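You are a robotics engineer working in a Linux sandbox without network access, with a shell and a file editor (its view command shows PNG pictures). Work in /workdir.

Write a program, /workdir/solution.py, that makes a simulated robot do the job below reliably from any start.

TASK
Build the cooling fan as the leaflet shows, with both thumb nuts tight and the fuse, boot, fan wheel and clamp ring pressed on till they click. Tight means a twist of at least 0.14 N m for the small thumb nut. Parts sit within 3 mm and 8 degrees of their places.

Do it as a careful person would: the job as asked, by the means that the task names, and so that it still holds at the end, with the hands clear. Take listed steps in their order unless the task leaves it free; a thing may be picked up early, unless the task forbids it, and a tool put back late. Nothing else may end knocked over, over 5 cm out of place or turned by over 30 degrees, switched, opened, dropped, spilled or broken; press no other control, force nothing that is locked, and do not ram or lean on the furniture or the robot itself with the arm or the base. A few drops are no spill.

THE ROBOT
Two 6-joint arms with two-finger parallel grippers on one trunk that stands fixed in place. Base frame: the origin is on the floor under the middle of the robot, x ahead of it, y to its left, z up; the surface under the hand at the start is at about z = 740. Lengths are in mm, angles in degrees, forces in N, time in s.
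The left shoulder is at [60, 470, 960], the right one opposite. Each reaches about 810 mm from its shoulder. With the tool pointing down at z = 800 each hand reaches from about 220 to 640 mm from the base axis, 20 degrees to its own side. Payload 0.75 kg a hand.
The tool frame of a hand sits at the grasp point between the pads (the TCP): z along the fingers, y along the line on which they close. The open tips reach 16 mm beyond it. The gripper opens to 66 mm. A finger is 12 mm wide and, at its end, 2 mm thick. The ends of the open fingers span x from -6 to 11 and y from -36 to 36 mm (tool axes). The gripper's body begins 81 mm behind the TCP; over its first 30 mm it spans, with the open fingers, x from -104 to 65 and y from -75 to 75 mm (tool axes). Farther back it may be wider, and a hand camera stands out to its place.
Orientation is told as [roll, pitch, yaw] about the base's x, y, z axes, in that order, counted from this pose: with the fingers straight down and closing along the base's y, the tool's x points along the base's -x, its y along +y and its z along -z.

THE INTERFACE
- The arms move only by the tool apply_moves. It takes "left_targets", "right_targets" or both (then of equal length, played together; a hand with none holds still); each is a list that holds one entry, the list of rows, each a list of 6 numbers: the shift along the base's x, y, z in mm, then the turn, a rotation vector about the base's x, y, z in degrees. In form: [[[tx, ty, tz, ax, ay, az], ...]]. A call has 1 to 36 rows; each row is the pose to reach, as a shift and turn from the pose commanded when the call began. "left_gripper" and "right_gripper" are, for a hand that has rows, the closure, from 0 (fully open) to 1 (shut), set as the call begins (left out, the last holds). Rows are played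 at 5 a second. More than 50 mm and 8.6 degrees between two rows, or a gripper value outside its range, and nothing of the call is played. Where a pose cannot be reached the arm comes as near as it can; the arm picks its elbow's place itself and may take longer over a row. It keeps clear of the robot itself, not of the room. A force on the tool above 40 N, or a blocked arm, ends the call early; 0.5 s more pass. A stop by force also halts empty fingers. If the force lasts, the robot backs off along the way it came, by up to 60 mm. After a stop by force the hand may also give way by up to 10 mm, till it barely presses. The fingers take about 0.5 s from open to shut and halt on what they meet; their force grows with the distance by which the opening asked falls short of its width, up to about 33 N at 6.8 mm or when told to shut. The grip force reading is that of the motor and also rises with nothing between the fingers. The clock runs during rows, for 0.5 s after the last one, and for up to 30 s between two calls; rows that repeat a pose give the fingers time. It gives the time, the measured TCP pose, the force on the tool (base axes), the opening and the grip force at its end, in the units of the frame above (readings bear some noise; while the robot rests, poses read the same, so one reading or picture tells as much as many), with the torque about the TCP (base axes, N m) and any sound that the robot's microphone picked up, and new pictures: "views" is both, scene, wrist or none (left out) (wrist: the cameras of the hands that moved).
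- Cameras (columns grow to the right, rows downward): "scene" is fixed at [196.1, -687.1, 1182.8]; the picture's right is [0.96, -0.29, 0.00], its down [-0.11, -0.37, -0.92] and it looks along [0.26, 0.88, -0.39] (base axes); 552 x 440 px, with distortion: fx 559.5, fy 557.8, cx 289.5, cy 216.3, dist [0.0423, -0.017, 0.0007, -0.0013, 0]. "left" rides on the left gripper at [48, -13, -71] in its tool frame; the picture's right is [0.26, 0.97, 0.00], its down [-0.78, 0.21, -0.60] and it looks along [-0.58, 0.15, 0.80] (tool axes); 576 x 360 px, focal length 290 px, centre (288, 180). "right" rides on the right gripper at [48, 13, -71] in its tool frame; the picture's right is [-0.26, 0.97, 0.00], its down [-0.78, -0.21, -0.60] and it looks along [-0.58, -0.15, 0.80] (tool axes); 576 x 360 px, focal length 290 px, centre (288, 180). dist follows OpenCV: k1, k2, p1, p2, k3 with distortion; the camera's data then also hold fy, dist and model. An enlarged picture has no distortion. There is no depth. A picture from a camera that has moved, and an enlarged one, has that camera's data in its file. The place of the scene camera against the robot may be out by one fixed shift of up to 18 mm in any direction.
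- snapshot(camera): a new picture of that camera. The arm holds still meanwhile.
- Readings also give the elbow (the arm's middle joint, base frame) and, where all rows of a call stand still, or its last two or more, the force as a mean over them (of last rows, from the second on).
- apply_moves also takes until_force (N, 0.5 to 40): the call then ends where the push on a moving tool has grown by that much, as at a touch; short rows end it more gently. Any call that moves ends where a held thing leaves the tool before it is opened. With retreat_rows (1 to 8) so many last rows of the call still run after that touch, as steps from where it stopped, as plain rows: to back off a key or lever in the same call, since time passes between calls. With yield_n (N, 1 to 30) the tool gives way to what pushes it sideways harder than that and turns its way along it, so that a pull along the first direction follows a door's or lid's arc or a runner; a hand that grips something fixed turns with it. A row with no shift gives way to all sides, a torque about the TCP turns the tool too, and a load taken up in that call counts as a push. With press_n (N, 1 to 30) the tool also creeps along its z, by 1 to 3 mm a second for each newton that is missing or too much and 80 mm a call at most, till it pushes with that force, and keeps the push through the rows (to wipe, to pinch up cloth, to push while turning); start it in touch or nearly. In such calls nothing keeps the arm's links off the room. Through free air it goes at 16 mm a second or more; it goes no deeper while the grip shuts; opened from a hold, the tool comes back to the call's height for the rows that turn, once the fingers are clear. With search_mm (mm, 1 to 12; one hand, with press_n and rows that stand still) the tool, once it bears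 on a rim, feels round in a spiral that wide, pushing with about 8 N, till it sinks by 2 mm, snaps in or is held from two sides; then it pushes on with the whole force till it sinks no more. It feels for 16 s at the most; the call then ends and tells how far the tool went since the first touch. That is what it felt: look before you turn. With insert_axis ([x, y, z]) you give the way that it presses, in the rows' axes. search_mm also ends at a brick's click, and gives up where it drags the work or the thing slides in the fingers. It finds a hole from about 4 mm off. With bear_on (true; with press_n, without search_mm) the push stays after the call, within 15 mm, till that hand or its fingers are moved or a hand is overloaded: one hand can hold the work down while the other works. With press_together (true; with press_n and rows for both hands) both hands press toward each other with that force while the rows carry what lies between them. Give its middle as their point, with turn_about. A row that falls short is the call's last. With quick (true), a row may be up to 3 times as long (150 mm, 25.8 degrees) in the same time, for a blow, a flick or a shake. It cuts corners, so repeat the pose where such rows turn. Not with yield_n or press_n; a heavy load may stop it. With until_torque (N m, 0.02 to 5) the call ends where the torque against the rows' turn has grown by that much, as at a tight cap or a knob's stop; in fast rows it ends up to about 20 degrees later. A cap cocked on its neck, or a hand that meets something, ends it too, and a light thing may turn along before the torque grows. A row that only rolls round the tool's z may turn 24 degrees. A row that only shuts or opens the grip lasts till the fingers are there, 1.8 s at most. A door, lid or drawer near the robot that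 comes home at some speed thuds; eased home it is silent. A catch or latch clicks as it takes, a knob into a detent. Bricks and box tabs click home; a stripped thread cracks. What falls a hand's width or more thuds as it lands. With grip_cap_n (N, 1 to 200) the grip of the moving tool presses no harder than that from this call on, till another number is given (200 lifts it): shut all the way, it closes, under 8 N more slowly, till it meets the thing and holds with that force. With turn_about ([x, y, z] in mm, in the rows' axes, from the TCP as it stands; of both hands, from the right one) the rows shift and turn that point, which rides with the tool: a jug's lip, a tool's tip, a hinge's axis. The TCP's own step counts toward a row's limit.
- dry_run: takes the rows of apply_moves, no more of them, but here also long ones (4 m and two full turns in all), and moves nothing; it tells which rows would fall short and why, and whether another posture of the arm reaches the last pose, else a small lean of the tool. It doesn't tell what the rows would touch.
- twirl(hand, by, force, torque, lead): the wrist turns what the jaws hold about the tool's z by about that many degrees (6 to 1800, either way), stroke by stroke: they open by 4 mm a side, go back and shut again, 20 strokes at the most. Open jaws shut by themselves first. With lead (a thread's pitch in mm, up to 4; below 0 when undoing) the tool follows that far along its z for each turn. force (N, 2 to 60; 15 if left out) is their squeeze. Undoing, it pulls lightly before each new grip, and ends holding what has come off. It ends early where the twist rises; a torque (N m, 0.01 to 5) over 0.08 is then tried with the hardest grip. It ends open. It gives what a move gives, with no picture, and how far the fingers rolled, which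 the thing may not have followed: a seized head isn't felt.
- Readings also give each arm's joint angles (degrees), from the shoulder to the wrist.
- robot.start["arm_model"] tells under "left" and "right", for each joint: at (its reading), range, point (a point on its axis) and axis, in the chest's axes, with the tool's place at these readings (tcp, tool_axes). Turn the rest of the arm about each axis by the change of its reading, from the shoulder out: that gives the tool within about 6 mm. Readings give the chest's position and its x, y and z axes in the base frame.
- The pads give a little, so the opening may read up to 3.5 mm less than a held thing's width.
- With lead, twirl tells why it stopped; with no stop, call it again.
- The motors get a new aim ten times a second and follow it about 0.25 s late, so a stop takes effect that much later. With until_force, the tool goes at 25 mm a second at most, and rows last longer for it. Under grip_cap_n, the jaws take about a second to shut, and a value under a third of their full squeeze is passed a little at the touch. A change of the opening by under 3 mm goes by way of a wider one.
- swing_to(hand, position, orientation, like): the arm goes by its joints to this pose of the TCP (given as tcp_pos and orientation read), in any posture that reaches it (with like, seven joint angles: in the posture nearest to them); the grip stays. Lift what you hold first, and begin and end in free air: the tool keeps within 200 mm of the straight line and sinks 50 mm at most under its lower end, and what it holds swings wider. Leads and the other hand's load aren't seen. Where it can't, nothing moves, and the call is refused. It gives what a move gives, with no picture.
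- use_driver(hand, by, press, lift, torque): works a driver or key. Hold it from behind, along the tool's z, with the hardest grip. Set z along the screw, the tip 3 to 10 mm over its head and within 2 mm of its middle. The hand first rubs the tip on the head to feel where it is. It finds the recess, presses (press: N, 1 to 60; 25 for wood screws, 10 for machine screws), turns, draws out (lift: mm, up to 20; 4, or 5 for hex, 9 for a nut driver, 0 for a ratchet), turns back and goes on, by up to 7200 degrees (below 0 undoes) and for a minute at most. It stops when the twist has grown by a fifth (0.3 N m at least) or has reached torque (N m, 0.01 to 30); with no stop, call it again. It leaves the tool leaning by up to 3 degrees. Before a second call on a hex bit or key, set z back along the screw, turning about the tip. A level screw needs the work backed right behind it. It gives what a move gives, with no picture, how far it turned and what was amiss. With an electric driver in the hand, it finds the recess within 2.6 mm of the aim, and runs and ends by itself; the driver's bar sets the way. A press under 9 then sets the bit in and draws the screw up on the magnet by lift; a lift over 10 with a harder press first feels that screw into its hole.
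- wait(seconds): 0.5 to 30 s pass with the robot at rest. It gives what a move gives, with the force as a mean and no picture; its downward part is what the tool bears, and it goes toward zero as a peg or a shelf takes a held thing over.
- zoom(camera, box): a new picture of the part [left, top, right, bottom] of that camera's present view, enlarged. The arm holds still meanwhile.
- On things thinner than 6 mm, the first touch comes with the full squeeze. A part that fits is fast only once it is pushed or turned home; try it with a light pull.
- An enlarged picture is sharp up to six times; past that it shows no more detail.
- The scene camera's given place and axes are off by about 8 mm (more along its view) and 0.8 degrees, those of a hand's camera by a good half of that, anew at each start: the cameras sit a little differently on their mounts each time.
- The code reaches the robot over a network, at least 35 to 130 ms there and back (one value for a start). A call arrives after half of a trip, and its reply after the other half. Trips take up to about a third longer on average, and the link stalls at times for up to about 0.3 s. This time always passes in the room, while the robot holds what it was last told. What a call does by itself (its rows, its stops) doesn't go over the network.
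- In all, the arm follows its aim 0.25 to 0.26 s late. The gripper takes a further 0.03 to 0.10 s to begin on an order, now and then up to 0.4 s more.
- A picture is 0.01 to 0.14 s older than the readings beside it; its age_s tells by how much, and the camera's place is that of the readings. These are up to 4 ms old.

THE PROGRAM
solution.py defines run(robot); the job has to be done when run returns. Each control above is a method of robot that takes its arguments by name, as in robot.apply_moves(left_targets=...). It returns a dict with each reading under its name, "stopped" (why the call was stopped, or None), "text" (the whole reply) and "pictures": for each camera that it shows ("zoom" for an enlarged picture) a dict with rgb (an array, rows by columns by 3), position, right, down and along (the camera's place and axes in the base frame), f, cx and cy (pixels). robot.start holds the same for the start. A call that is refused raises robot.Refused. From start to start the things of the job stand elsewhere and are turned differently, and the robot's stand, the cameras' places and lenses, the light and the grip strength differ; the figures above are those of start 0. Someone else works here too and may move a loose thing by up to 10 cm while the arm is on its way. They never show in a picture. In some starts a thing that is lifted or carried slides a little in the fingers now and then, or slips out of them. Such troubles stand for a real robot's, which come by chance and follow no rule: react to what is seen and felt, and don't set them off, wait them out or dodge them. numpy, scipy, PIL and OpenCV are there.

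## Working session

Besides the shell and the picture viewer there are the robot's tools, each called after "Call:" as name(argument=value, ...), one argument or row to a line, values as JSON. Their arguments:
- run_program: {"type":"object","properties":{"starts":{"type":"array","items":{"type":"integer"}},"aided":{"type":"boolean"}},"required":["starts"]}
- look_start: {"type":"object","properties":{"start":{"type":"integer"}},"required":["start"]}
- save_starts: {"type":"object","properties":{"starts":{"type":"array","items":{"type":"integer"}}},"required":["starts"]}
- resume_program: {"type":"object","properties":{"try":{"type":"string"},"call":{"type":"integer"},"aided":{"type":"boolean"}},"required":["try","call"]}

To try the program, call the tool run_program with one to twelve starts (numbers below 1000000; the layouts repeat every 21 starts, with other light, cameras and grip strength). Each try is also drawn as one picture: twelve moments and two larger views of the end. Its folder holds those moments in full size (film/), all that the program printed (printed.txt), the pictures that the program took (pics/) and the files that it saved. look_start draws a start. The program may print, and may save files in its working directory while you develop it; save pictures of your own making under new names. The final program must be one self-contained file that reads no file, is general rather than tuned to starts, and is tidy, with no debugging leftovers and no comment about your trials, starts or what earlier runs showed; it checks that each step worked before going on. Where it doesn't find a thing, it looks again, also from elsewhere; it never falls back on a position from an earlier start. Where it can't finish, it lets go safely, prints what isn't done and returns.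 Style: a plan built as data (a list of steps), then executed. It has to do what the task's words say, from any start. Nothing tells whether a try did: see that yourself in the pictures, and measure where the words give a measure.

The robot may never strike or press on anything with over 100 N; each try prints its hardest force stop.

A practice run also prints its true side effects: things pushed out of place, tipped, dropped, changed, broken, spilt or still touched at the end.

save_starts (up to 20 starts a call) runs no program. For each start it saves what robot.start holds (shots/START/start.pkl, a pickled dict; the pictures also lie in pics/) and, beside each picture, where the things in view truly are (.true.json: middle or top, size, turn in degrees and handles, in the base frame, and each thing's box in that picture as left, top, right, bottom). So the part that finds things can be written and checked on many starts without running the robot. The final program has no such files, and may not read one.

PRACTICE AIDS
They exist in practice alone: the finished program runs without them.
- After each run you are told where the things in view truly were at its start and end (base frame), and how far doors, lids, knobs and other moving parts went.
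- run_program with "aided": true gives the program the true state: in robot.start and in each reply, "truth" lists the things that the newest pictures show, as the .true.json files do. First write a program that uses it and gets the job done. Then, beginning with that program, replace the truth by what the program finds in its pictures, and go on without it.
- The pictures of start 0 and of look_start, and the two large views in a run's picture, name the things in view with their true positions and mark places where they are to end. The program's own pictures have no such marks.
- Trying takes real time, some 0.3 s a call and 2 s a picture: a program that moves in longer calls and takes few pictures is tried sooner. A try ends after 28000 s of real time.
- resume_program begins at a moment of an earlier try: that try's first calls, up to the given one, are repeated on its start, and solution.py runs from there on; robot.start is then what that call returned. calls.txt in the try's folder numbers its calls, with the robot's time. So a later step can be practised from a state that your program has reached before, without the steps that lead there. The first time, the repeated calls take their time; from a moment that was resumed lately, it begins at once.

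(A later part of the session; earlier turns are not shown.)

```bash
cd /workdir; cat src/60_world.py src/65_plan.py
```

```text
# ---------------------------------------------------------------------------
# What the robot knows of the bench
# ---------------------------------------------------------------------------

@dataclass(eq=False)
class Part:
    kind: Kind
    pose: np.ndarray
    information: np.ndarray = field(default_factory=lambda: sureness(4, 6))
    fitted: bool = False

    @property
    def shape(self):
        return self.kind.shape

    @property
    def middle(self):
        return apply(self.pose, self.shape.middle)

    @property
    def cloud(self):
        return apply(self.pose, self.shape.cloud)


def ball_gap(first, second):
    apart = np.linalg.norm(first[:, None, :3] - second[None, :, :3], axis=2)
    return (apart - first[:, None, 3] - second[None, :, 3]).min()


def leaflet_gap(points):
    """How far points are in front of the leaflet, which stands behind the board and leans back."""
    return np.maximum(0.9 * (BOARD_X[1] + 10 + 0.45 * points[:, 2] - points[:, 0]), abs(points[:, 1] - 90) - 290).min()


class World:
    def __init__(self, robot):
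        self.robot = robot
        self.arms = left, right = Arm(robot, "left"), Arm(robot, "right")
        left.other, right.other = right, left
        self.parts = []
        self.base = np.eye(4)
        self.place_kit(shift(550, 0, 752))
        self.place_base(self.base)

    def place_kit(self, pose):
        """Take the kit's frame to be at this pose of the robot's base frame."""
        self.robot_base = inv(pose)
        for arm in self.arms:
            arm.shoulder = self.robot_base @ arm.stand

    def place_base(self, pose):
        """Note where the fan's base, which is loose, stands on the board."""
        for part in self.parts:
            if part.fitted:
                part.pose = pose @ inv(self.base) @ part.pose
        self.base, self.bench = pose, Shape(*BOARD.pieces, *[piece.slid(pose) for piece in BASE.pieces])

    def track_base(self, picture):
        """See in a wide picture whether the base has slid on the board."""
        level, solids = sureness((5, 5, 0.01), (0.002, 0.002, 3)), self.solids()
        slid = [pose for _, pose in slide(BASE, [self.base], picture, 20, 2, solids)]
        starts = [self.base, *[placed(self.base, picture.on_level(picture.project(pose[:3, 3]), 0)) for pose in slid]]
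        base = best_fit(refine(BASE, pose, [picture], level, 3, solids) for pose in starts)
        board = refine(BOARD, np.eye(4), [picture], level, 3, [*solids, (BASE, base.pose)])
        pose = upright(inv(board.pose) @ base.pose, 0)
        doubt = np.sqrt(np.diag(np.linalg.inv(base.information) + np.linalg.inv(board.information)))
        if min(base.score, board.score) > 0.4 and (abs(difference(pose, self.base)) > 0.7 + 5 * doubt).any():
            self.place_base(pose)
            return True
        return False

    def pause(self, seconds=0.5):
        self.arms[0].hear(self.robot.wait(seconds=seconds))
        for arm in self.arms:
            if arm.part:
                arm.part.pose = arm.pose @ arm.held

    def resting(self, but=None):
        return [part for part in self.parts if part is not but and all(part is not arm.part for arm in self.arms)]

    def obstacles(self, but=None):
        return np.vstack([self.bench.cloud[self.bench.cloud[:, 2] > -1], *[part.cloud for part in self.resting(but)]])

    def solids(self, but=None):
        return [(part.shape, part.pose) for part in self.parts if part is not but]

    def look(self, *requests):
        """Take pictures, each asked for as (arm, points, margin), and see from the kit in them where the hands are.

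        Without points the picture is a wide one. An arm that has come some way takes a wide one in any case.
        """
        self.pause()
        taken = []
        for arm, points, margin in requests:
            wide = [arm.snapshot()] if points is None or arm.way > 40 else []
            taken.append((arm, wide + ([] if points is None else [arm.zoom(points, margin)])))
        for arm, pictures in taken:
            self.take_bearings(arm, pictures)
            if arm.other.part and len(pictures) > 1 and self.track_base(pictures[0]):
                arm.forget(300)
                self.take_bearings(arm, pictures)
        for arm, pictures in taken:
            pictures[-1].screens = arm.screens(pictures[-1].camera)
            if arm.part:
                arm.part.pose = arm.pose @ arm.held
        return [pictures[-1] for _, pictures in taken]

    def take_bearings(self, arm, pictures):
        before, pose = arm.pose, np.eye(4)
        screens = self.solids()
        for picture in pictures:
            picture.camera, picture.screens = before @ arm.mount, arm.screens(before @ arm.mount)
        to_kit, to_hand = carried(-before[:3, 3]), carried(before[:3, 3])
        doubt = to_kit @ (arm.pose_doubt() + np.linalg.inv(sureness(0.2, 0.05))) @ to_kit.T
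        spread = float(np.sqrt(np.trace(doubt[:3, :3])))
        if trace(self.bench, pose, pictures[0], screens).spans.sum() < 350:
            return None
        if spread > 4:
            pose = slide(self.bench, [pose], pictures[0], 2 * spread, 2.5, screens)[0][1]
            pose = refine(self.bench, pose, pictures[:1], np.linalg.inv(4 * doubt), 5, screens, np.eye(4)).pose
        slop = np.clip(spread, 2, 4) if pictures[0].focal < 1.1 * arm.lens.focal else 0.8
        fit = refine(self.bench, pose, pictures, np.linalg.inv(doubt), slop, screens, np.eye(4))
        if fit.score < 0.35:
            return None
        arm.learn(inv(fit.pose) @ before, to_hand @ np.linalg.inv(fit.information) @ to_hand.T + np.linalg.inv(sureness(0.1, 0.06)))
        for picture in pictures:
            picture.camera = inv(fit.pose) @ picture.camera
            picture.screens = arm.screens(picture.camera)
        return fit


def gap(shape, pose, cloud):
    """How far a solid is from the ground and from some points."""
    own = apply(pose, shape.cloud)
    local = apply(inv(pose), cloud)
    near = local[np.linalg.norm(local - shape.middle, axis=1) < shape.radius + 20]
    return (own[:, 2] - ground(own, 1.0)).min(), min(shape.distance(near).min(initial=20.0), leaflet_gap(own) + 10)


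# ---------------------------------------------------------------------------
# Going through free air
# ---------------------------------------------------------------------------

PLATFORM_EDGE = np.array([180.0, 0.0, 820.0])


def home(arm):
    return np.array([-8 * arm.side, -25, 118, 0, 70, 0], float)


def joint_path(corners, stride):
    """Joint angles along the way through some corners, starting and ending slowly."""
    corners = np.array(corners)
    marks = np.r_[0, np.cumsum(np.linalg.norm(np.diff(corners, axis=0) * (9, 7, 6, 3.5, 5, 3.5), axis=1) + 1e-6)]
    share = np.linspace(0, 1, int(1.4 * marks[-1] / stride) + 4)[1:]
    eased = share - 0.7 * np.sin(2 * np.pi * share) / (2 * np.pi)
    return np.array([np.interp(eased * marks[-1], marks, angles) for angles in corners.T]).T


def raised(arm, joints, height):
    pose = arm.pose_at(joints)
    return np.clip(arm.joints_for(shift(0, 0, max(height - pose[2, 3], 0)) @ pose), JOINT_LOW, JOINT_HIGH)


def trunk_gap(arm, joints):
    """How far the hand is from the robot's own platform."""
    beyond = np.maximum(apply(arm.stand @ forward(joints), HAND_BALLS[:, :3]) - PLATFORM_EDGE, 0)
    return (np.hypot(beyond[:, 0], beyond[:, 2]) - HAND_BALLS[:, 3]).min()


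def room_at(arm, joints, width, cloud):
    pose = arm.pose_at(joints)
    load = gap(arm.part.shape, pose @ arm.held, cloud) if arm.part else ()
    return min(*gap(arm.shape(width), pose, cloud), *load, trunk_gap(arm, joints) + 12)


def clashes(arm, path):
    others = arm.other.balls()
    least = min(25, ball_gap(arm.balls(), others) - 2)
    return any(ball_gap(arm.balls(joints), others) < least for joints in path)


def route(world, arm, goal, width):
    """The corners of a way to some joint angles that is clear of the bench, and whether the other arm is in it."""
    cloud, start, ways = world.obstacles()[::3], arm.joints, []
    ends = [(arm.pose_at(joints)[:3, 3], room_at(arm, joints, width, cloud)) for joints in (start, goal)]
    for height, back in ((-99, 0), (90, 0), (135, 0), (175, 0), (135, 0.4), (220, 0), (200, 0.6), (260, 1.0)):
        up, down = raised(arm, start, height), raised(arm, goal, height)
        between = [joints + back * (home(arm) - joints) * (0, 1, 1, 0, 0.5, 0) for joints in np.linspace(up, down, 6)[[1, 4]]]
        corners, short = [start, up, *between, down, goal], 0
        path = joint_path(corners, 26)
        for joints in path:
            wanted = min(18, *[room - 2 + 0.3 * norm(arm.pose_at(joints)[:2, 3] - end[:2]) for end, room in ends])
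            short = max(short, wanted - room_at(arm, joints, width, cloud))
            if short > 10:
                break
        else:
            clash = clashes(arm, path)
            ways.append((short + 0.5 * clash, corners, clash))
            if ways[-1][0] == 0:
                break
    if not ways:
        raise Trouble(f"the {arm.name} arm has no free way")
    return min(ways, key=lambda way: way[0])[1:]


def travel(world, arm, goal, width=None, insist=True):
    """Go to some joint angles. If the other arm is in the way it is sent home, or else nothing moves."""
    if joint_margin(goal) < -3:
        raise Trouble(f"the {arm.name} arm can't reach that far")
    corners, clash = route(world, arm, goal, max(arm.width, width or 0))
    if clash:
        if not insist:
            return False
        if not travel(world, arm.other, home(arm.other), insist=False):
            raise Trouble("the arms are in each other's way")
    arm.follow(joint_path(corners, 45 if arm.part else 105), width, quick=not arm.part)
    return True


# ---------------------------------------------------------------------------
# Choosing arms and holds, with stops on the table where a part has to be turned or handed over
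# ---------------------------------------------------------------------------

HOVER = 42.0
STOP_COST = 9.0


@dataclass
class Hold:
    """The pose of the tool in a part's frame."""
    pose: np.ndarray
    pinch: Pinch


@dataclass
class Move:
    """An arm takes a part at start and leaves it at end, which is its seat or a stop on the way."""
    arm: Arm
    hold: Hold
    start: np.ndarray
    end: np.ndarray
    opening: float
    is_last: bool
    let_go: float


@dataclass
class Step:
    """A part goes down past some heights at which it may catch, pushed with up to force; it may slide the last mm by itself."""
    kind: Kind
    seat: np.ndarray
    gates: tuple
    force: float
    slides: float = 0.0


@functools.lru_cache(maxsize=None)
def holds_of(kind):
    return [Hold(shift(pinch.point) @ leaning(azimuth, lean) @ shift(0, 0, pinch.depth) @ inv(PADS), pinch)
            for pinch in kind.pinches for azimuth in pinch.azimuths for lean in range(-175, 181, 5)]


def backed(tool, distance):
    """Tool poses drawn back, halfway between straight up and along the fingers."""
    tool = np.array(tool)
    tool[..., :3, 3] += unit(UP - tool[..., :3, 2]) * distance
    return tool


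def posture_cost(arm, tools):
    """How awkward tool poses are for an arm; infinite where they are out of its range."""
    joints = arm.joints_for(tools)
    margin = joint_margin(joints)
    cost = (np.maximum(18 - margin, 0) / 9) ** 2 + (np.maximum(55 - joints[..., 2], 0) / 18) ** 2
    cost += (joints[..., 3] / 90) ** 2 + (joints[..., 5] / 150) ** 2
    lean = np.degrees(np.arccos(np.clip(-tools[..., 2, 2], -1, 1)))
    cost += (lean / 42) ** 3 + (np.degrees(tools[..., 2, 1]) / 15) ** 2
    return np.where(margin > 2, cost, np.inf)


def crowding(room):
    return np.inf if room < 0.3 else max(4 - room, 0) ** 2 / 2


def hand_gaps(arm, width, tools, cloud):
    return np.min([gap(arm.shape(min(width, FULL_WIDTH)), tool, cloud) for tool in tools], 0)


@functools.lru_cache(maxsize=None)
def hold_cost(kind, index, side):
    """What speaks against a hold, wherever the part is."""
    hold = holds_of(kind)[index]
    cloud = apply(inv(hold.pose), kind.shape.cloud)
    if hand_shape(hold.pinch.width + 0.6, side).distance(cloud).min() < 0.1:
        return np.inf
    return hold.pinch.cost + crowding(hand_shape(hold.pinch.width + 9, side).distance(cloud).min() + 2.5)


def table_cost(arm, kind, hold, pose, cloud):
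    """The cost of taking or leaving a part that rests at a pose, and the opening to do it with."""
    tools = [backed(pose @ hold.pose, distance) for distance in (0, 5, 12, 25, HOVER)]
    options, trunk = [], min(trunk_gap(arm, joints) for joints in arm.joints_for(tools)) / 3 + 4
    for spare in (14, 8):
        floor, room = hand_gaps(arm, hold.pinch.width + spare, tools, cloud)
        own = hand_gaps(arm, hold.pinch.width + spare, tools[1:3], apply(pose, kind.shape.cloud))[1]
        body = apply(tools[0], arm.shape().cloud[arm.shape().cloud[:, 2] < -30])
        room = min(room, trunk, own + 1, floor + 3, (body[:, 2] - ground(body, 5)).min() - 4)
        options.append((crowding(room) + (14 - spare) / 4, hold.pinch.width + spare))
        if options[0][0] < 1.5:
            break
    return min(options)


def seat_cost(arm, hold, seat, step, cloud):
    """The cost of lowering a part, letting go and drawing back, and how far above its seat to let go."""
    width, options = hold.pinch.width, [(np.inf, 0)]
    heights = np.arange(0, step.gates[0] + 9, 4.0)
    rooms = np.minimum.accumulate([min(gap(arm.shape(width), shift(0, 0, z) @ seat @ hold.pose, cloud)) for z in heights[::-1]])
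    for z, room in zip(heights, rooms[::-1]):
        if z <= step.slides and z / 4 + crowding(room + 1) < min(options)[0]:
            away = [backed(shift(0, 0, z) @ seat @ hold.pose, distance) for distance in (0, 6, 14, 26, HOVER)]
            options.append((z / 4 + crowding(min(room, *hand_gaps(arm, width + 4, away, cloud) + 1) + 1), z))
    return min(options)


def stops(world, part):
    """Poses on free spots of the bench in which a part may be put down."""
    kind = part.kind
    others = world.obstacles(part)
    others = others[others[:, 2] > ground(others) + 1][::4, :2]
    spots = np.array([(x, y) for x in range(-300, 81, 20) for y in range(-380, 381, 20)], float)
    ahead, aside = apply(inv(world.robot_base), np.c_[spots, spots[:, 0] * 0])[:, :2].T
    level = ground(spots, kind.shape.radius + 12) == ground(spots, -kind.shape.radius - 12)
    free = cKDTree(others).query(spots)[0] - kind.shape.radius
    merit = np.where(level & (free > 12) & (ahead > 270), 2 * np.minimum(free, 60), -1e6)
    chosen = {int(np.argmax(merit - np.hypot(ahead - x, aside - y))) for x, y in ((330, 0), (420, 0), (400, 200), (400, -200))}
    tilts = [tilt for tilt in kind.tilts if (kind, tilt) not in ((ROTOR, 0), (NUT, 90))]
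    return [kind.lying(spots[index], yaw, tilt) for index in sorted(chosen) if merit[index] > 0 for tilt in tilts
            for yaw in range(0, 360 // (kind.spins if tilt % 180 == 0 else 1), 30)]


def plan_move(world, part, step, shun=()):
    """The first move of the cheapest way to bring a part to its seat."""
    kind, holds = part.kind, holds_of(part.kind)
    level = turn(0, 0, heading(part.pose[:3, 2])) @ turn(0, tilt_of(part.pose), 0)
    places = np.array([kind.twin(part.pose, level), world.base @ step.seat, *stops(world, part)])
    grips = kind.twins[:, None] @ np.array([hold.pose for hold in holds])
    cloud = world.obstacles(part)

    # The cost of each (place, arm, hold, twin) by reach alone; room is checked once it is on the cheapest way.
    costs = np.full((len(places), 2, len(holds), len(kind.twins)), np.inf, np.float32)
    for index, place in enumerate(places):
        tools = (place @ grips).swapaxes(0, 1)
        likely = (tools[..., 2, 2] < (-0.25 if index == 1 else -0.55)) & (abs(tools[..., 2, 1]) < (0.75 if index == 0 else 0.25))
        tools = tools[likely]
        above = shift(0, 0, step.gates[0] + 15) @ tools if index == 1 else backed(tools, HOVER)
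        for number, arm in enumerate(world.arms):
            costs[index, number][likely] = np.maximum(posture_cost(arm, tools), posture_cost(arm, above))
    cheapest, openings = costs.min(3).reshape(len(places), -1), {}

    def check(index, number, hold, twin):
        arm, pose, opening = world.arms[number], places[index] @ kind.twins[twin], 0
        cost = hold_cost(kind, hold, arm.side)
        if np.isinf(cost):
            costs[:, number, hold] = np.inf
        elif index == 1:
            extra, opening = seat_cost(arm, holds[hold], pose, step, cloud)
            cost += extra
        else:
            extra, opening = table_cost(arm, kind, holds[hold], pose, cloud)
            tool = pose @ holds[hold].pose
            cost = cost / 2 + extra + sum(4 for failed in shun if index == 0 and norm(difference(tool, failed)) < 20)
        costs[index, number, hold, twin] += cost
        cheapest[:, number * len(holds) + hold] = costs[:, number, hold].min(1)
        openings[index, number, hold, twin] = opening

    for _ in range(3000):
        way = cheapest_way(cheapest)
        if not way:
            break
        keys = [(index, *divmod(choice, len(holds))) for index, choice in way]
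        keys = [(*key, int(costs[key].argmin())) for key in keys]
        unchecked = [key for key in keys if key not in openings]
        if not unchecked:
            start, end = (places[index] @ kind.twins[twin] for index, _, _, twin in keys[:2])
            return Move(world.arms[keys[0][1]], holds[keys[0][2]], start, end, openings[keys[0]], len(keys) == 2, openings[keys[1]])
        for key in unchecked:
            check(*key)
    raise Trouble(f"there is no way to take the {kind.name}")


def cheapest_way(costs):
    """The (place, choice) pairs of up to three moves from place 0 to place 1, by costs[place, choice]."""
    reached = np.where(np.arange(len(costs)) == 0, 0, np.inf)
    trail, best, way = [], np.inf, []
    for _ in range(3):
        carrying = reached[:, None] + costs
        leaving = carrying.min(0) + costs
        trail.append((carrying.argmin(0), leaving.argmin(1)))
        reached = leaving.min(1) + STOP_COST
        if reached[1] < best:
            best, way, place = reached[1], [], 1
            for sources, choices in trail[::-1]:
                choice = int(choices[place])
                way = [(int(sources[choice]), choice), (place, choice), *way]
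                place = way[0][0]
        reached[:2] = np.inf
        if best < reached.min() + STOP_COST:
            break
    return way
```

```bash
cd /workdir; cat src/80_skills.py src/85_nuts.py; for f in dev/truth.py dev/harness.py dev/steps.py dev/x1.py dev/x4.py dev/x5.py; do echo "#### $f"; cat $f; done
```

```text
# ---------------------------------------------------------------------------
# Taking a part
# ---------------------------------------------------------------------------

def refit(world, part, pictures, reach, prior):
    """Fit a part to pictures, starting from what is known of it; the first picture is searched that far."""
    screens = [(world.bench, np.eye(4)), *world.solids(part)]

    def fitted(pose, slop):
        return refine(part.shape, pose, pictures, prior.information, slop, screens, prior.pose, size_doubt=0.015)

    slid = slide(part.shape, [prior.pose], pictures[0], reach, 0.7, screens)
    return best_fit([fitted(prior.pose, 1.0), *[fitted(pose, slop) for _, pose in slid for slop in (1.0, 2.5)]])


def inspect(world, arm, part, reach):
    pictures = world.look((arm, part.cloud, reach))
    known = Fit(part.pose, information=loosened(part.information, 1.5, 2))
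    fit = refit(world, part, pictures, reach, fused(known, part.kind.grounded(part.pose, world.bench)))
    if fit.score < 0.3:
        raise Trouble(f"the {part.kind.name} isn't where it was")
    part.pose, part.information = fit.pose, fit.information


def reach_down(arm, tool):
    """Bring the open fingers around a part, ending early where they touch the bench."""
    arm.glide(backed(tool, 3.5), 5)
    free = arm.force[2]
    for _ in range(4):
        if arm.settle(tool @ PADS, PADS, 0.9, 1, np.array([1, 1, 0.8, 0.25, 0.25, 0.2])) < 0.9:
            break
        if arm.force[2] > min(free, 5) + 7:
            tool = shift(0, 0, (arm.pose @ PADS - tool @ PADS)[2, 3] + 0.5) @ tool
            arm.edge_toward(tool @ PADS, PADS, np.array([1, 1, 1, 0.25, 0.25, 0.2]))
            break


def pick(world, part, move):
    arm = move.arm

    def tool():
        return part.kind.twin(part.pose, move.start) @ move.hold.pose

    travel(world, arm, arm.joints_for(backed(tool(), HOVER)), FULL_WIDTH)
    inspect(world, arm, part, 14)
    arm.glide(backed(tool(), 18), width=move.opening)
    inspect(world, arm, part, 5)
    reach_down(arm, tool())
    arm.grip(0, grip_cap_n=6)
    arm.grip(0, grip_cap_n=200)
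    if not -2.5 < arm.width - move.hold.pinch.width < 0.4:
        arm.grip(move.opening)
        arm.glide(backed(arm.pose, HOVER))
        raise Trouble(f"the fingers missed the {part.kind.name}")
    arm.part, arm.held = part, inv(arm.pose) @ part.kind.twin(part.pose, move.start)
    arm.held = shift(0, -apply(arm.held, move.hold.pinch.point)[1], 0) @ arm.held
    arm.glide(shift(0, 0, 32) @ arm.pose, 10)
    pictures = world.look((arm, apply(arm.pose @ arm.held, part.shape.cloud), 6))
    fit = refit(world, part, pictures, 4, Fit(part.pose, information=sureness((1, 0.5, 0.8), (2, 5, 2), arm.pose)))
    arm.held = inv(arm.pose) @ fit.pose


# ---------------------------------------------------------------------------
# Setting a part on its seat, watched from the side by the other hand
# ---------------------------------------------------------------------------

def aimed(arm, focus, azimuth, slope, distance):
    """The tool pose from which the camera looks at a point."""
    along = apply(turn(0, 0, azimuth) @ turn(0, slope, 0), (1, 0, 0))
    tool = leaning(azimuth, 54 - slope)
    tool = swing((tool @ arm.mount)[:3, 2], along) @ tool
    return placed(tool @ arm.mount, focus - distance * along) @ inv(arm.mount)


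def post_watcher(world, arm, tools, points):
    """Put the other hand where it sees some points from the side while this one works through the tool poses."""
    watcher, focus = arm.other, points.mean(0)
    busy = np.vstack([arm.balls(joints) for joints in arm.joints_for(tools)])
    screens = [(arm.shape(), tools[0]), (BASE, world.base), *[(part.shape, part.pose) for part in world.parts if part.fitted]]
    own_view = heading(focus - (tools[0] @ arm.mount)[:3, 3])

    def cost(tool):
        view, awkward = watcher.view_from(tool, FULL_WIDTH), posture_cost(watcher, tool)
        if np.isinf(awkward) or ball_gap(watcher.balls(watcher.joints_for(tool)), busy) < 45 or tool[2, 3] < 110:
            return np.inf
        in_line = np.cos(np.radians(heading(focus - view.eye) - own_view))
        return awkward / 3 + 8 * in_line ** 2 + norm(focus - view.eye) / 60 + 8 * (1 - view.shows(points, screens).mean())

    facing = heading(focus - watcher.shoulder[:3, 3])
    posts = [aimed(watcher, focus, facing + swerve, slope, distance) for swerve in range(-75, 76, 15)
             for slope in (18, 28) for distance in (230, 280, 340, 400)]
    costs, present = [cost(post) for post in posts], cost(watcher.pose)
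    for index in np.argsort(costs)[:4]:
        if costs[index] + 1.2 >= present or travel(world, watcher, watcher.joints_for(posts[index]), FULL_WIDTH, insist=False):
            break


def measure_load(world, arm):
    """See from both sides how the part sits in the hand."""
    cloud = apply(arm.pose @ arm.held, arm.part.shape.cloud)
    pictures = world.look(*[(viewer, np.vstack([cloud, cloud - 15 * UP]), 6) for viewer in (arm, arm.other)])
    fit = refit(world, arm.part, pictures, 3, Fit(arm.part.pose, information=sureness(1.2, (1, 3, 1), arm.pose)))
    arm.held = inv(arm.pose) @ fit.pose
    return fit


def wiggle(arm, push):
    """Shove the held part to and fro on its studs while bearing down on it."""
    forces = [(3 * x, 3 * y, -push) for x, y in ((1, 0), (-1, 0), (0, 1), (0, -1), (0, 0)) for _ in range(2)]
    arm.follow([arm.joints] * len(forces), touching=True, strain=np.array([arm.strain(arm.held, force) for force in forces]))


def lower(arm, goal, stride, force, threaded=False, astray=np.inf):
    """Lower the held part to a pose, in steps that keep it in line. Gives how far above it the part was stopped."""
    push = 0.0
    while True:
        miss = (goal - arm.pose @ arm.held)[:3, 3]
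        if -miss[2] < 0.5 or push > force or (push > 3 and norm(miss[:2]) > astray):
            return -miss[2]
        step = min(2.5 if push else stride, -miss[2])
        if threaded and push > 3:
            wiggle(arm, push)
        else:
            aim = shift(*np.clip(miss[:2], -0.7, 0.7) * (push > 3), -miss[2] - step) @ goal
            arm.edge_toward(aim, arm.held, np.array([1, 1, 0.6, 0.3, 0.3, 0.3]), True, max(push - 1, 0))
        sunk = (goal - arm.pose @ arm.held)[2, 3] - miss[2]
        push = 1.3 * push + 1.5 if sunk < 0.3 * step else max(0.6 * push - 1.5, 0)


class Seating:
    """A held part on its way down to its seat."""

    def __init__(self, world, arm, seat):
        self.world, self.arm, self.part, self.on_base = world, arm, arm.part, inv(world.base) @ seat

    def above(self, height):
        return shift(0, 0, height) @ self.part.kind.twin(self.world.base @ self.on_base, self.arm.pose @ self.arm.held)

    @property
    def miss(self):
        return difference(self.arm.pose @ self.arm.held, self.above(0))

    def arrive(self, rise):
        world, arm = self.world, self.arm
        tools = [shift(0, 0, height) @ world.base @ self.on_base @ inv(arm.held) for height in (rise + 5, rise + 18, 0)]
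        travel(world, arm, arm.joints_for(tools[1]))
        post_watcher(world, arm, tools, apply(tools[0] @ arm.held, self.part.shape.cloud[::8]))
        measure_load(world, arm)
        lower(arm, self.above(rise + 7), 5, 2)
        measure_load(world, arm)

    def line_up(self, gate, force, threaded):
        lower(self.arm, self.above(gate + 5), 9, force, threaded)
        lower(self.arm, self.above(gate + 2.5), 2.5, 2)
        for _ in range(4):
            if norm(self.miss[:2]) < 0.6 or self.miss[2] < gate - 1:
                break
            self.arm.edge_toward(self.above(self.miss[2] - 0.5), self.arm.held, SIDEWAYS, threaded)

    def pass_gate(self, gate, force, threaded):
        """Ease the part past a height at which it may catch."""
        for _ in range(6):
            self.line_up(gate, force, threaded)
            lower(self.arm, self.above(gate - 4), 2.5, force, threaded, np.inf if threaded else 1.2)
            if self.miss[2] < gate - 2.5 and lower(self.arm, self.above(max(gate - 7, 0)), 2.5, force, True) < 2:
                return
            self.arm.glide(shift(0, 0, gate + 6 - self.miss[2]) @ self.arm.pose, 4)
            measure_load(self.world, self.arm)
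        raise Trouble(f"the {self.part.kind.name} doesn't go on")


def seat_part(world, part, move, step):
    seating, gates, force = Seating(world, move.arm, move.end), step.gates, step.force
    seating.arrive(gates[0])
    for gate in gates:
        seating.pass_gate(gate, force, gate < gates[0])
    lower(move.arm, seating.above(move.let_go + 1), 9.0, force, True)
    release(world, move.arm)
    part.fitted = True


def put_down(world, part, move):
    arm = move.arm
    travel(world, arm, arm.joints_for(shift(0, 0, 25) @ move.end @ inv(arm.held)))
    arm.glide(shift(0, 0, 3) @ move.end @ inv(arm.held), 6)
    lower(arm, shift(0, 0, -3) @ move.end, 2, 2)
    release(world, arm)
    part.pose, part.information = placed(move.end, np.r_[part.pose[:2, 3], move.end[2, 3]]), sureness(2, 3)
    inspect(world, arm, part, 14)


def release(world, arm):
    arm.part.pose, arm.part = arm.pose @ arm.held, None
    opening = arm.width + 7
    for _ in range(3):
        with contextlib.suppress(Stopped):
            arm.follow([arm.joints], touching=True)
            arm.grip(opening)
            break
    arm.glide(backed(arm.pose, HOVER), 12)


def check_seat(world, arm, part, seat):
    """See where a part has come to rest. Gives how far that is from its seat."""
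    seat = part.kind.twin(seat, part.pose)
    cloud = np.vstack([part.cloud, apply(seat, part.shape.cloud)])
    starts = [shift(0, 0, z) @ seat for z in np.arange(0, max(part.pose[2, 3] - seat[2, 3], 0) + 5, 5)]
    part.pose = seat
    pictures = world.look((arm.other, cloud, 8), (arm, cloud, 8))
    part.pose = best_fit(refit(world, part, pictures, 3, Fit(start, information=sureness((0.7, 0.7, 4), 2))) for start in starts).pose
    return difference(part.pose, seat)

# ---------------------------------------------------------------------------
# Running a nut down: the hand swings about the stud, stroke by stroke
# ---------------------------------------------------------------------------

KNURL = NUT.pinches[0]
NUT_OPENING = KNURL.width + 7
STROKE_STEP = 7.5


def plan_strokes(world, part, seat):
    """The arm and the tool poses, in the seated nut's frame, of the best clockwise stroke."""
    cloud, options = world.obstacles(part), []
    cloud = cloud[cloud[:, 2] > 40]
    for arm, lean in itertools.product(world.arms, range(0, 66, 5)):
        arc = np.array([shift(KNURL.point) @ leaning(azimuth, lean) @ inv(PADS) for azimuth in np.arange(360, 0, -STROKE_STEP)])
        joints = arm.joints_for(seat @ arc)
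        free = (joint_margin(joints) > 6) & (abs(joints - np.roll(joints, 1, 0)).max(1) < 2 * STROKE_STEP)
        free[free] = [min(gap(arm.shape(NUT_OPENING), seat @ tool, cloud)) > 2 for tool in arc[free]]
        for usable, run in itertools.groupby(np.tile(np.arange(len(arc)), 2), free.__getitem__):
            run = list(run)
            spare = max(len(run) - 25, 0)
            run = run[spare // 2:len(run) - (spare + 1) // 2]
            if usable and len(run) > 3:
                options.append((len(run) * (1 - lean / 160), arm, arc[run]))
    if not options:
        raise Trouble("there is no room to turn the nut")
    return max(options, key=lambda option: option[0])[1:]

#### dev/truth.py

NAMES={"rubber grommet":GROMMET,"silver bearing bracket":SILVER,"motor stator":STATOR,"motor rotor":ROTOR,"nylon collar":COLLAR,"gold bearing bracket":GOLD,"small thumb nut":NUT,"red thermal fuse":FUSE,"blue terminal boot":BOOT,"fan wheel":WHEEL,"clamp ring":RING}
def true_kit(T):
    F=[t for t in T if t['name']=='fan bracket'][0]['centre']; return shift(F[0],F[1],752)
def true_parts(T):
    K=inv(true_kit(T)); out=[]
    for t in T:
        k=NAMES.get(t['name'])
        if not k: continue
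        yaw=t['yaw']+(90 if k in(SILVER,GOLD,STATOR) else 0); tilt=t['tilt'] if t['tilt']>50 or k is STATOR else 0
        out.append(Part(k,K@shift(t['centre'])@turn(0,0,yaw)@turn(0,min(tilt,15) if k is STATOR else tilt,0)@shift(-k.shape.middle)))
    return out
#### dev/harness.py

# ======== dev harness ========
import pickle,os,time,glob,traceback
np.set_printoptions(precision=2,suppress=True,linewidth=200)
_LOG=open('log.txt','w'); _S=dict(n=0,clock=0,img=0,t0=time.time(),world=None,truth=[])
def log(*a): print('[%d %.0f %.0f]'%(_S['n'],_S['clock'],time.time()-_S['t0']),*a,file=_LOG,flush=True)
class Proxy:
    def __init__(s,r): s._r=r; s.start=r.start; s.Refused=r.Refused
    def __getattr__(s,k):
        f=getattr(s._r,k)
        def g(**kw):
            _S['n']+=1; r=f(**kw); _S['clock']=r.get('clock',_S['clock'])
            if r.get('truth'): _S['truth']=r['truth']
            if k not in('zoom','snapshot'):
                extra=[l for l in r['text'].split('\n') if not l.startswith(('clock','left_','right_','chest','left joints','right joints'))]
                if extra: log('   TEXT',k,extra)
            return r
        return g
def overlay(pic,items):
    im=(255*(pic.rgb/255.)**.7).astype(np.uint8)
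    for sh,pose,col,scr in items:
        for p in trace(sh,pose,pic,scr).pixels: cv2.circle(im,(int(p[0]*16),int(p[1]*16)),12,col,-1,cv2.LINE_AA,4)
    return im
def keep(tag,ims):
    os.makedirs('o',exist_ok=True); _S['img']+=1
    cv2.imwrite('o/%03d_%s.jpg'%(_S['img'],tag.replace(' ','_')),np.hstack(ims)[...,::-1],[1,90]); return 'o%03d'%_S['img']
def wrapf(owner,name):
    def deco(w):
        f=owner[name] if isinstance(owner,dict) else getattr(owner,name)
        g=lambda *a,**k: w(f,*a,**k)
        owner.__setitem__(name,g) if isinstance(owner,dict) else setattr(owner,name,g)
    return deco
def ps(T): return '%s tilt %s yaw %.1f'%(T[:3,3],np.degrees(T[:2,2]).round(1),heading(T[:3,0]))
def slim(p):
    q=copy.copy(p); q.smooth=None; q.fields={}; q.screens=[]; d=dict(q.__dict__); return d
G=globals()
@wrapf(G,'refit')
def _(f,world,part,pictures,reach,prior):
    b=part.pose; r=f(world,part,pictures,reach,prior); scr=[(world.bench,np.eye(4))]+world.solids(part)
    o=keep(part.kind.name,[overlay(p,[(part.shape,r.pose,(255,0,255),scr),(BASE,world.base,(0,255,255),world.solids())]) for p in pictures])
    pickle.dump(dict(pics=[slim(p) for p in pictures],before=b,after=r.pose,state=state_of(world),part=world.parts.index(part)),open('o/%s.pkl'%o[1:],'wb'))
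    log(' refit',o,part.kind.name,'sc %.2f sh %.2f gr %.1f'%(r.score,r.share,100*r.grown),ps(r.pose),'moved',difference(r.pose,b)); return r
@wrapf(World,'take_bearings')
def _(f,world,arm,pictures):
    b=arm.pose; r=f(world,arm,pictures); log('  bearings',arm.name,r and '%.2f'%r.score,difference(arm.pose,b)); return r
@wrapf(World,'track_base')
def _(f,world,pic):
    r=f(world,pic)
    if r: log('  BASE MOVED',ps(world.base))
    return r
@wrapf(Arm,'edge_toward')
def _(f,arm,goal,point,weights,touching=False,push=0):
    b=difference(arm.pose@point,goal); f(arm,goal,point,weights,touching,push); P=arm.pose@point; log('    edge',P[:3,3].round(1),difference(P,goal)[3:].round(1),'p%.0f F'%push,arm.force.round().astype(int),arm.width)
_REC=open('rec.pkl','wb')
@wrapf(Arm,'follow')
def _(f,arm,path,width=None,touching=False,strain=0.0,**k):
    b=dict(n=_S['n'],arm=arm.name,q0=arm.joints,o0=arm.ordered,s0=arm.slack,fr=arm.friction,path=np.array(path),touching=touching,strain=strain,part=arm.part and arm.part.kind.name)
    f(arm,path,width,touching,strain,**k); pickle.dump(dict(b,q1=arm.joints,o1=arm.ordered,F=arm.force,T=arm.torque),_REC); _REC.flush()
@wrapf(G,'wiggle')
def _(f,arm,push):
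    f(arm,push); log('    wiggle',(arm.pose@arm.held)[:3,3].round(1),'p%.0f F'%push,arm.force.round().astype(int),arm.width)
@wrapf(Arm,'glide')
def _(f,arm,goal,*a,**k):
    f(arm,goal,*a,**k); log('    glide',goal[:3,3],'miss',difference(arm.pose,goal),'F',arm.force)
@wrapf(Arm,'grip')
def _(f,arm,width,*a,**k):
    b=arm.pose; f(arm,width,*a,**k); log('  grip %.1f ->'%width,arm.width,arm.reply[arm.name+'_grasp_force'],'moved',difference(arm.pose,b))
@wrapf(G,'travel')
def _(f,world,arm,goal,*a,**k):
    r=f(world,arm,goal,*a,**k); log('  travel',arm.name,goal.round(),r); return r
@wrapf(G,'plan_move')
def _(f,world,part,*a,**k):
    m=f(world,part,*a,**k); p,q=m.start@m.hold.pose,m.end@m.hold.pose
    log('PLAN',part.kind.name,part.middle.round(),m.arm.name,m.hold.pinch.point,'az %d lean %d'%(heading(p[:3,2]),180-tilt_of(p)),'->',m.end[:3,3].round(),'az %d lean %d'%(heading(q[:3,2]),180-tilt_of(q)),m.arm.joints_for(q).round(),m.let_go); return m
def state_of(w):
    return dict(base=w.robot_base,fan=w.base,parts=[(p.kind.name,{k:v for k,v in p.__dict__.items() if k!='kind'}) for p in w.parts],
      arms=[({k:v for k,v in a.__dict__.items() if k not in('robot','other','part','lens','reply')},w.parts.index(a.part) if a.part else None) for a in w.arms])
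def ckey(r): return '/workdir/ckpt/%s_%s_%s.pkl'%(r['clock'],'_'.join(map(str,r['left_tcp_pos'])),'_'.join(map(str,r['right_tcp_pos'])))
def checkpoint(w,tag,extra=None):
    w.pause(); os.makedirs('/workdir/ckpt',exist_ok=True); pickle.dump((state_of(w),tag,extra),open(ckey(w.arms[0].reply),'wb')); log('CHECKPOINT',tag,'call',_S['n']+_S.get('n0',0))
    pickle.dump(_S['n']+_S.get('n0',0),open(ckey(w.arms[0].reply)+'.n','wb'))
def restore(w):
    v=lambda f:np.array(os.path.basename(f)[:-4].split('_'),float)
    f=min(glob.glob('/workdir/ckpt/*.pkl'),key=lambda f:(max(norm(v(f)-v(ckey(w.robot.start))),.6),-os.path.getmtime(f)))
    st,tag,extra=pickle.load(open(f,'rb')); K={k.name:k for k in KIT}; _S['n0']=pickle.load(open(f+'.n','rb'))
    w.place_base(st.get('fan',np.eye(4))); w.robot_base=st['base']; w.parts=[Part(K[n],**d) for n,d in st['parts']]
    for a,(d,i) in zip(w.arms,st['arms']): a.__dict__.update(d); a.part=None if i is None else w.parts[i]
    return tag,extra
def logtruth(kind):
    for t in _S['truth']:
        if NAMES.get(t['name']) is kind: log('  TRUTH',t['name'],np.array(t['centre'])+_S['world'].robot_base[:3,3],t['yaw'],t['tilt'],np.array(t['foot_top_z'])-752)
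def dev_start(robot):
    robot=Proxy(robot)
    if robot.start['clock']>0: robot.start['pictures']=pickle.load(open('/workdir/shots/0/start.pkl','rb'))['pictures']
    w=_S['world']=World(robot)
    if robot.start['clock']>0: return (w,*restore(w))
    T=robot.start['truth']; w.place_kit(true_kit(T)); w.parts=true_parts(T)
    for a in w.arms: a.swing_to(home(a))
    for a in w.arms:
        raws=[robot.start['pictures'][a.name]]; views=[]
        for az,sl,d in ((-15,36,370),(20,30,320),(0,22,260)):
            travel(w,a,a.joints_for(aimed(a,np.array([0,0,60.]),heading(-a.shoulder[:3,3])+az*a.side,sl,d))); w.pause()
            raws.append(robot.snapshot(camera=a.name)['pictures'][a.name]); views.append(a.joints)
        a.find_mount(raws); now=a.joints
        for raw,a.joints in zip(raws[1:],views): a.forget(150); w.take_bearings(a,[a.picture(raw)])
        a.joints=now; a.feel_friction(); log('friction',a.friction)
    checkpoint(w,0); return w,0,None
#### dev/steps.py

STEPS=[Step(k,shift(at),*r) for k,at,*r in [(GROMMET,(-12,32,18),(67,),14,8),(GROMMET,(-12,-32,18),(67,),14,8),(SILVER,(-12,0,28),(57,42),8,24),(STATOR,(-12,0,40),(45,30),6.5,20),(ROTOR,(-12,0,29.5),(17,),6.5,4),(COLLAR,(-12,0,56.4),(55,),8,30),(GOLD,(-12,0,56),(46,29,14),8,4),(NUT,(-12,32,74),(11,),4),(NUT,(-12,-32,74),(11,),4),(FUSE,(26,11,64),(7,),8),(BOOT,(26,-11,64),(7,),8),(WHEEL,(-12,0,95),(18,),8),(RING,(-12,0,125),(11,),8)]]
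#### dev/x1.py

def run(robot):
    w,first,extra=dev_start(robot)
    try:
      for i in range(first,8):
        st=STEPS[i]; k=st.kind; p=[p for p in w.parts if p.kind is k and not p.fitted][0]
        while True:
            m=plan_move(w,p,st); pick(w,p,m); logtruth(k)
            if m.is_last: break
            put_down(w,p,m); logtruth(k); checkpoint(w,i)
        if k is NUT:
            s=Seating(w,m.arm,m.end); s.arrive(11); s.line_up(11,4,False); lower(m.arm,s.above(0),2.5,6.5); measure_load(w,m.arm); logtruth(k); checkpoint(w,i); return
        seat_part(w,p,m,st)
        log('SEATED',check_seat(w,m.arm,p,w.base@st.seat)); logtruth(k)
        checkpoint(w,i+1)
    except Exception: log(traceback.format_exc()); print(traceback.format_exc()[-100:]); checkpoint(w,i)
#### dev/x4.py

def run(robot):
    w,first,extra=dev_start(robot); a=[a for a in w.arms if a.part][0]; p=a.part; seat=w.base@STEPS[first].seat
    try:
        release(w,a); p.fitted=True
        arm,arc=plan_strokes(w,p,seat); log(arm.name,len(arc),180-tilt_of(arc[0]),arm.joints_for(seat@arc[[0,-1]]))
        h=5
        travel(w,arm,arm.joints_for(backed(shift(0,0,h)@seat@arc[0],25)),NUT_OPENING); w.look((arm,p.cloud,15))
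        arm.glide(shift(0,0,h)@seat@arc[0],8)
        def st(t): log(t,(arm.pose@PADS)[:3,3]-seat[:3,3]-(0,0,14.8),'F',arm.force,'T',arm.torque,'lag',arm.ordered-arm.joints,arm.width,arm.reply[arm.name+'_grasp_force'])
        caps=[10,10,15,20,200,200]
        for k in range(36):
            J=arm.joints_for(shift(0,0,h)@seat@arc)
            arm.settle(shift(0,0,h)@seat@arc[0]@PADS,PADS,1.8,2,np.array([1,1,.7,.2,.2,.1])); st('at')
            arm.follow([arm.joints]*2+list(joint_path(J,70)),0,True,quick=True,grip_cap_n=caps[0]); st('turn')
            tight=arm.torque[2]>.17
            if tight:
                caps.pop(0); arm.grip(NUT_OPENING,grip_cap_n=200); st('open')
            else: h=max(h-.2,0)
            arm.follow([arm.joints]*1+list(joint_path(J[::-1],70)),NUT_OPENING,quick=True,grip_cap_n=200); st('back')
            if k%4==0 or tight:
                log('SEATED',check_seat(w,arm,p,seat)); logtruth(NUT)
            if not caps: break
    except Exception: log(traceback.format_exc()); print(traceback.format_exc()[-100:])
#### dev/x5.py

def at597(robot):
    robot=Proxy(robot); robot.start['pictures']=pickle.load(open('/workdir/shots/0/start.pkl','rb'))['pictures']
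    w=_S['world']=World(robot)
    st=pickle.load(open(sorted(glob.glob('/workdir/runs/025_start7/o/*.pkl'))[-8],'rb'))['state']; K={k.name:k for k in KIT}; _S['n0']=597
    w.place_base(st['fan']); w.robot_base=st['base']; w.parts=[Part(K[n],**d) for n,d in st['parts']]
    for a,(d,i) in zip(w.arms,st['arms']): a.__dict__.update(d); a.read(robot.start)
    f=open('/workdir/runs/025_start7/rec.pkl','rb')
    while True:
        r=pickle.load(f)
        if r['n']==85: w.arms[0].ordered=r['o1']; log(r['q1'],w.arms[0].joints); return w
def show(w,arm):
    o=arm.other; f=np.array([-130,0,230.]); best=[]
    for az in range(-180,180,15):
      for spin in range(0,360,30):
        for tl in (60,75,90):
          P=shift(f)@turn(0,0,az)@turn(0,tl,0)@turn(0,0,spin); T=P@inv(arm.held); V=aimed(o,f,az,0,200)
          best.append((min(joint_margin(arm.joints_for(T)),joint_margin(o.joints_for(V)),15)+tl/10,len(best),T,V))
    _,_,T,V=max(best); travel(w,arm,arm.joints_for(T)); travel(w,o,o.joints_for(V),66); w.pause()
    keep('under',[o.zoom(arm.part.cloud,8).rgb]); travel(w,o,home(o))
def run(robot):
    w=at597(robot); a=w.arms[0]; a.glide(backed(a.pose,50)); a.grip(66,grip_cap_n=200)
    for i in range(9,13):
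      try:
        st=STEPS[i]; k=st.kind; p=[p for p in w.parts if p.kind is k and not p.fitted][0]
        while True:
            m=plan_move(w,p,st); pick(w,p,m); logtruth(k)
            if m.is_last: break
            put_down(w,p,m); logtruth(k)
        if k in(FUSE,WHEEL): show(w,m.arm)
        s=Seating(w,m.arm,m.end); s.arrive(st.gates[0]); s.line_up(st.gates[0],4,False); lower(m.arm,s.above(-20),2.5,20); measure_load(w,m.arm); logtruth(k)
        release(w,m.arm); p.fitted=True
        log('SEATED',check_seat(w,m.arm,p,placed(w.base@st.seat,p.pose[:3,3]))); logtruth(k)
        if k is WHEEL: STEPS[12].seat[2,3]=p.pose[2,3]+30
      except Exception:
        log(traceback.format_exc()); print(traceback.format_exc()[-100:])
        for a in w.arms:
            if a.part: release(w,a)
```

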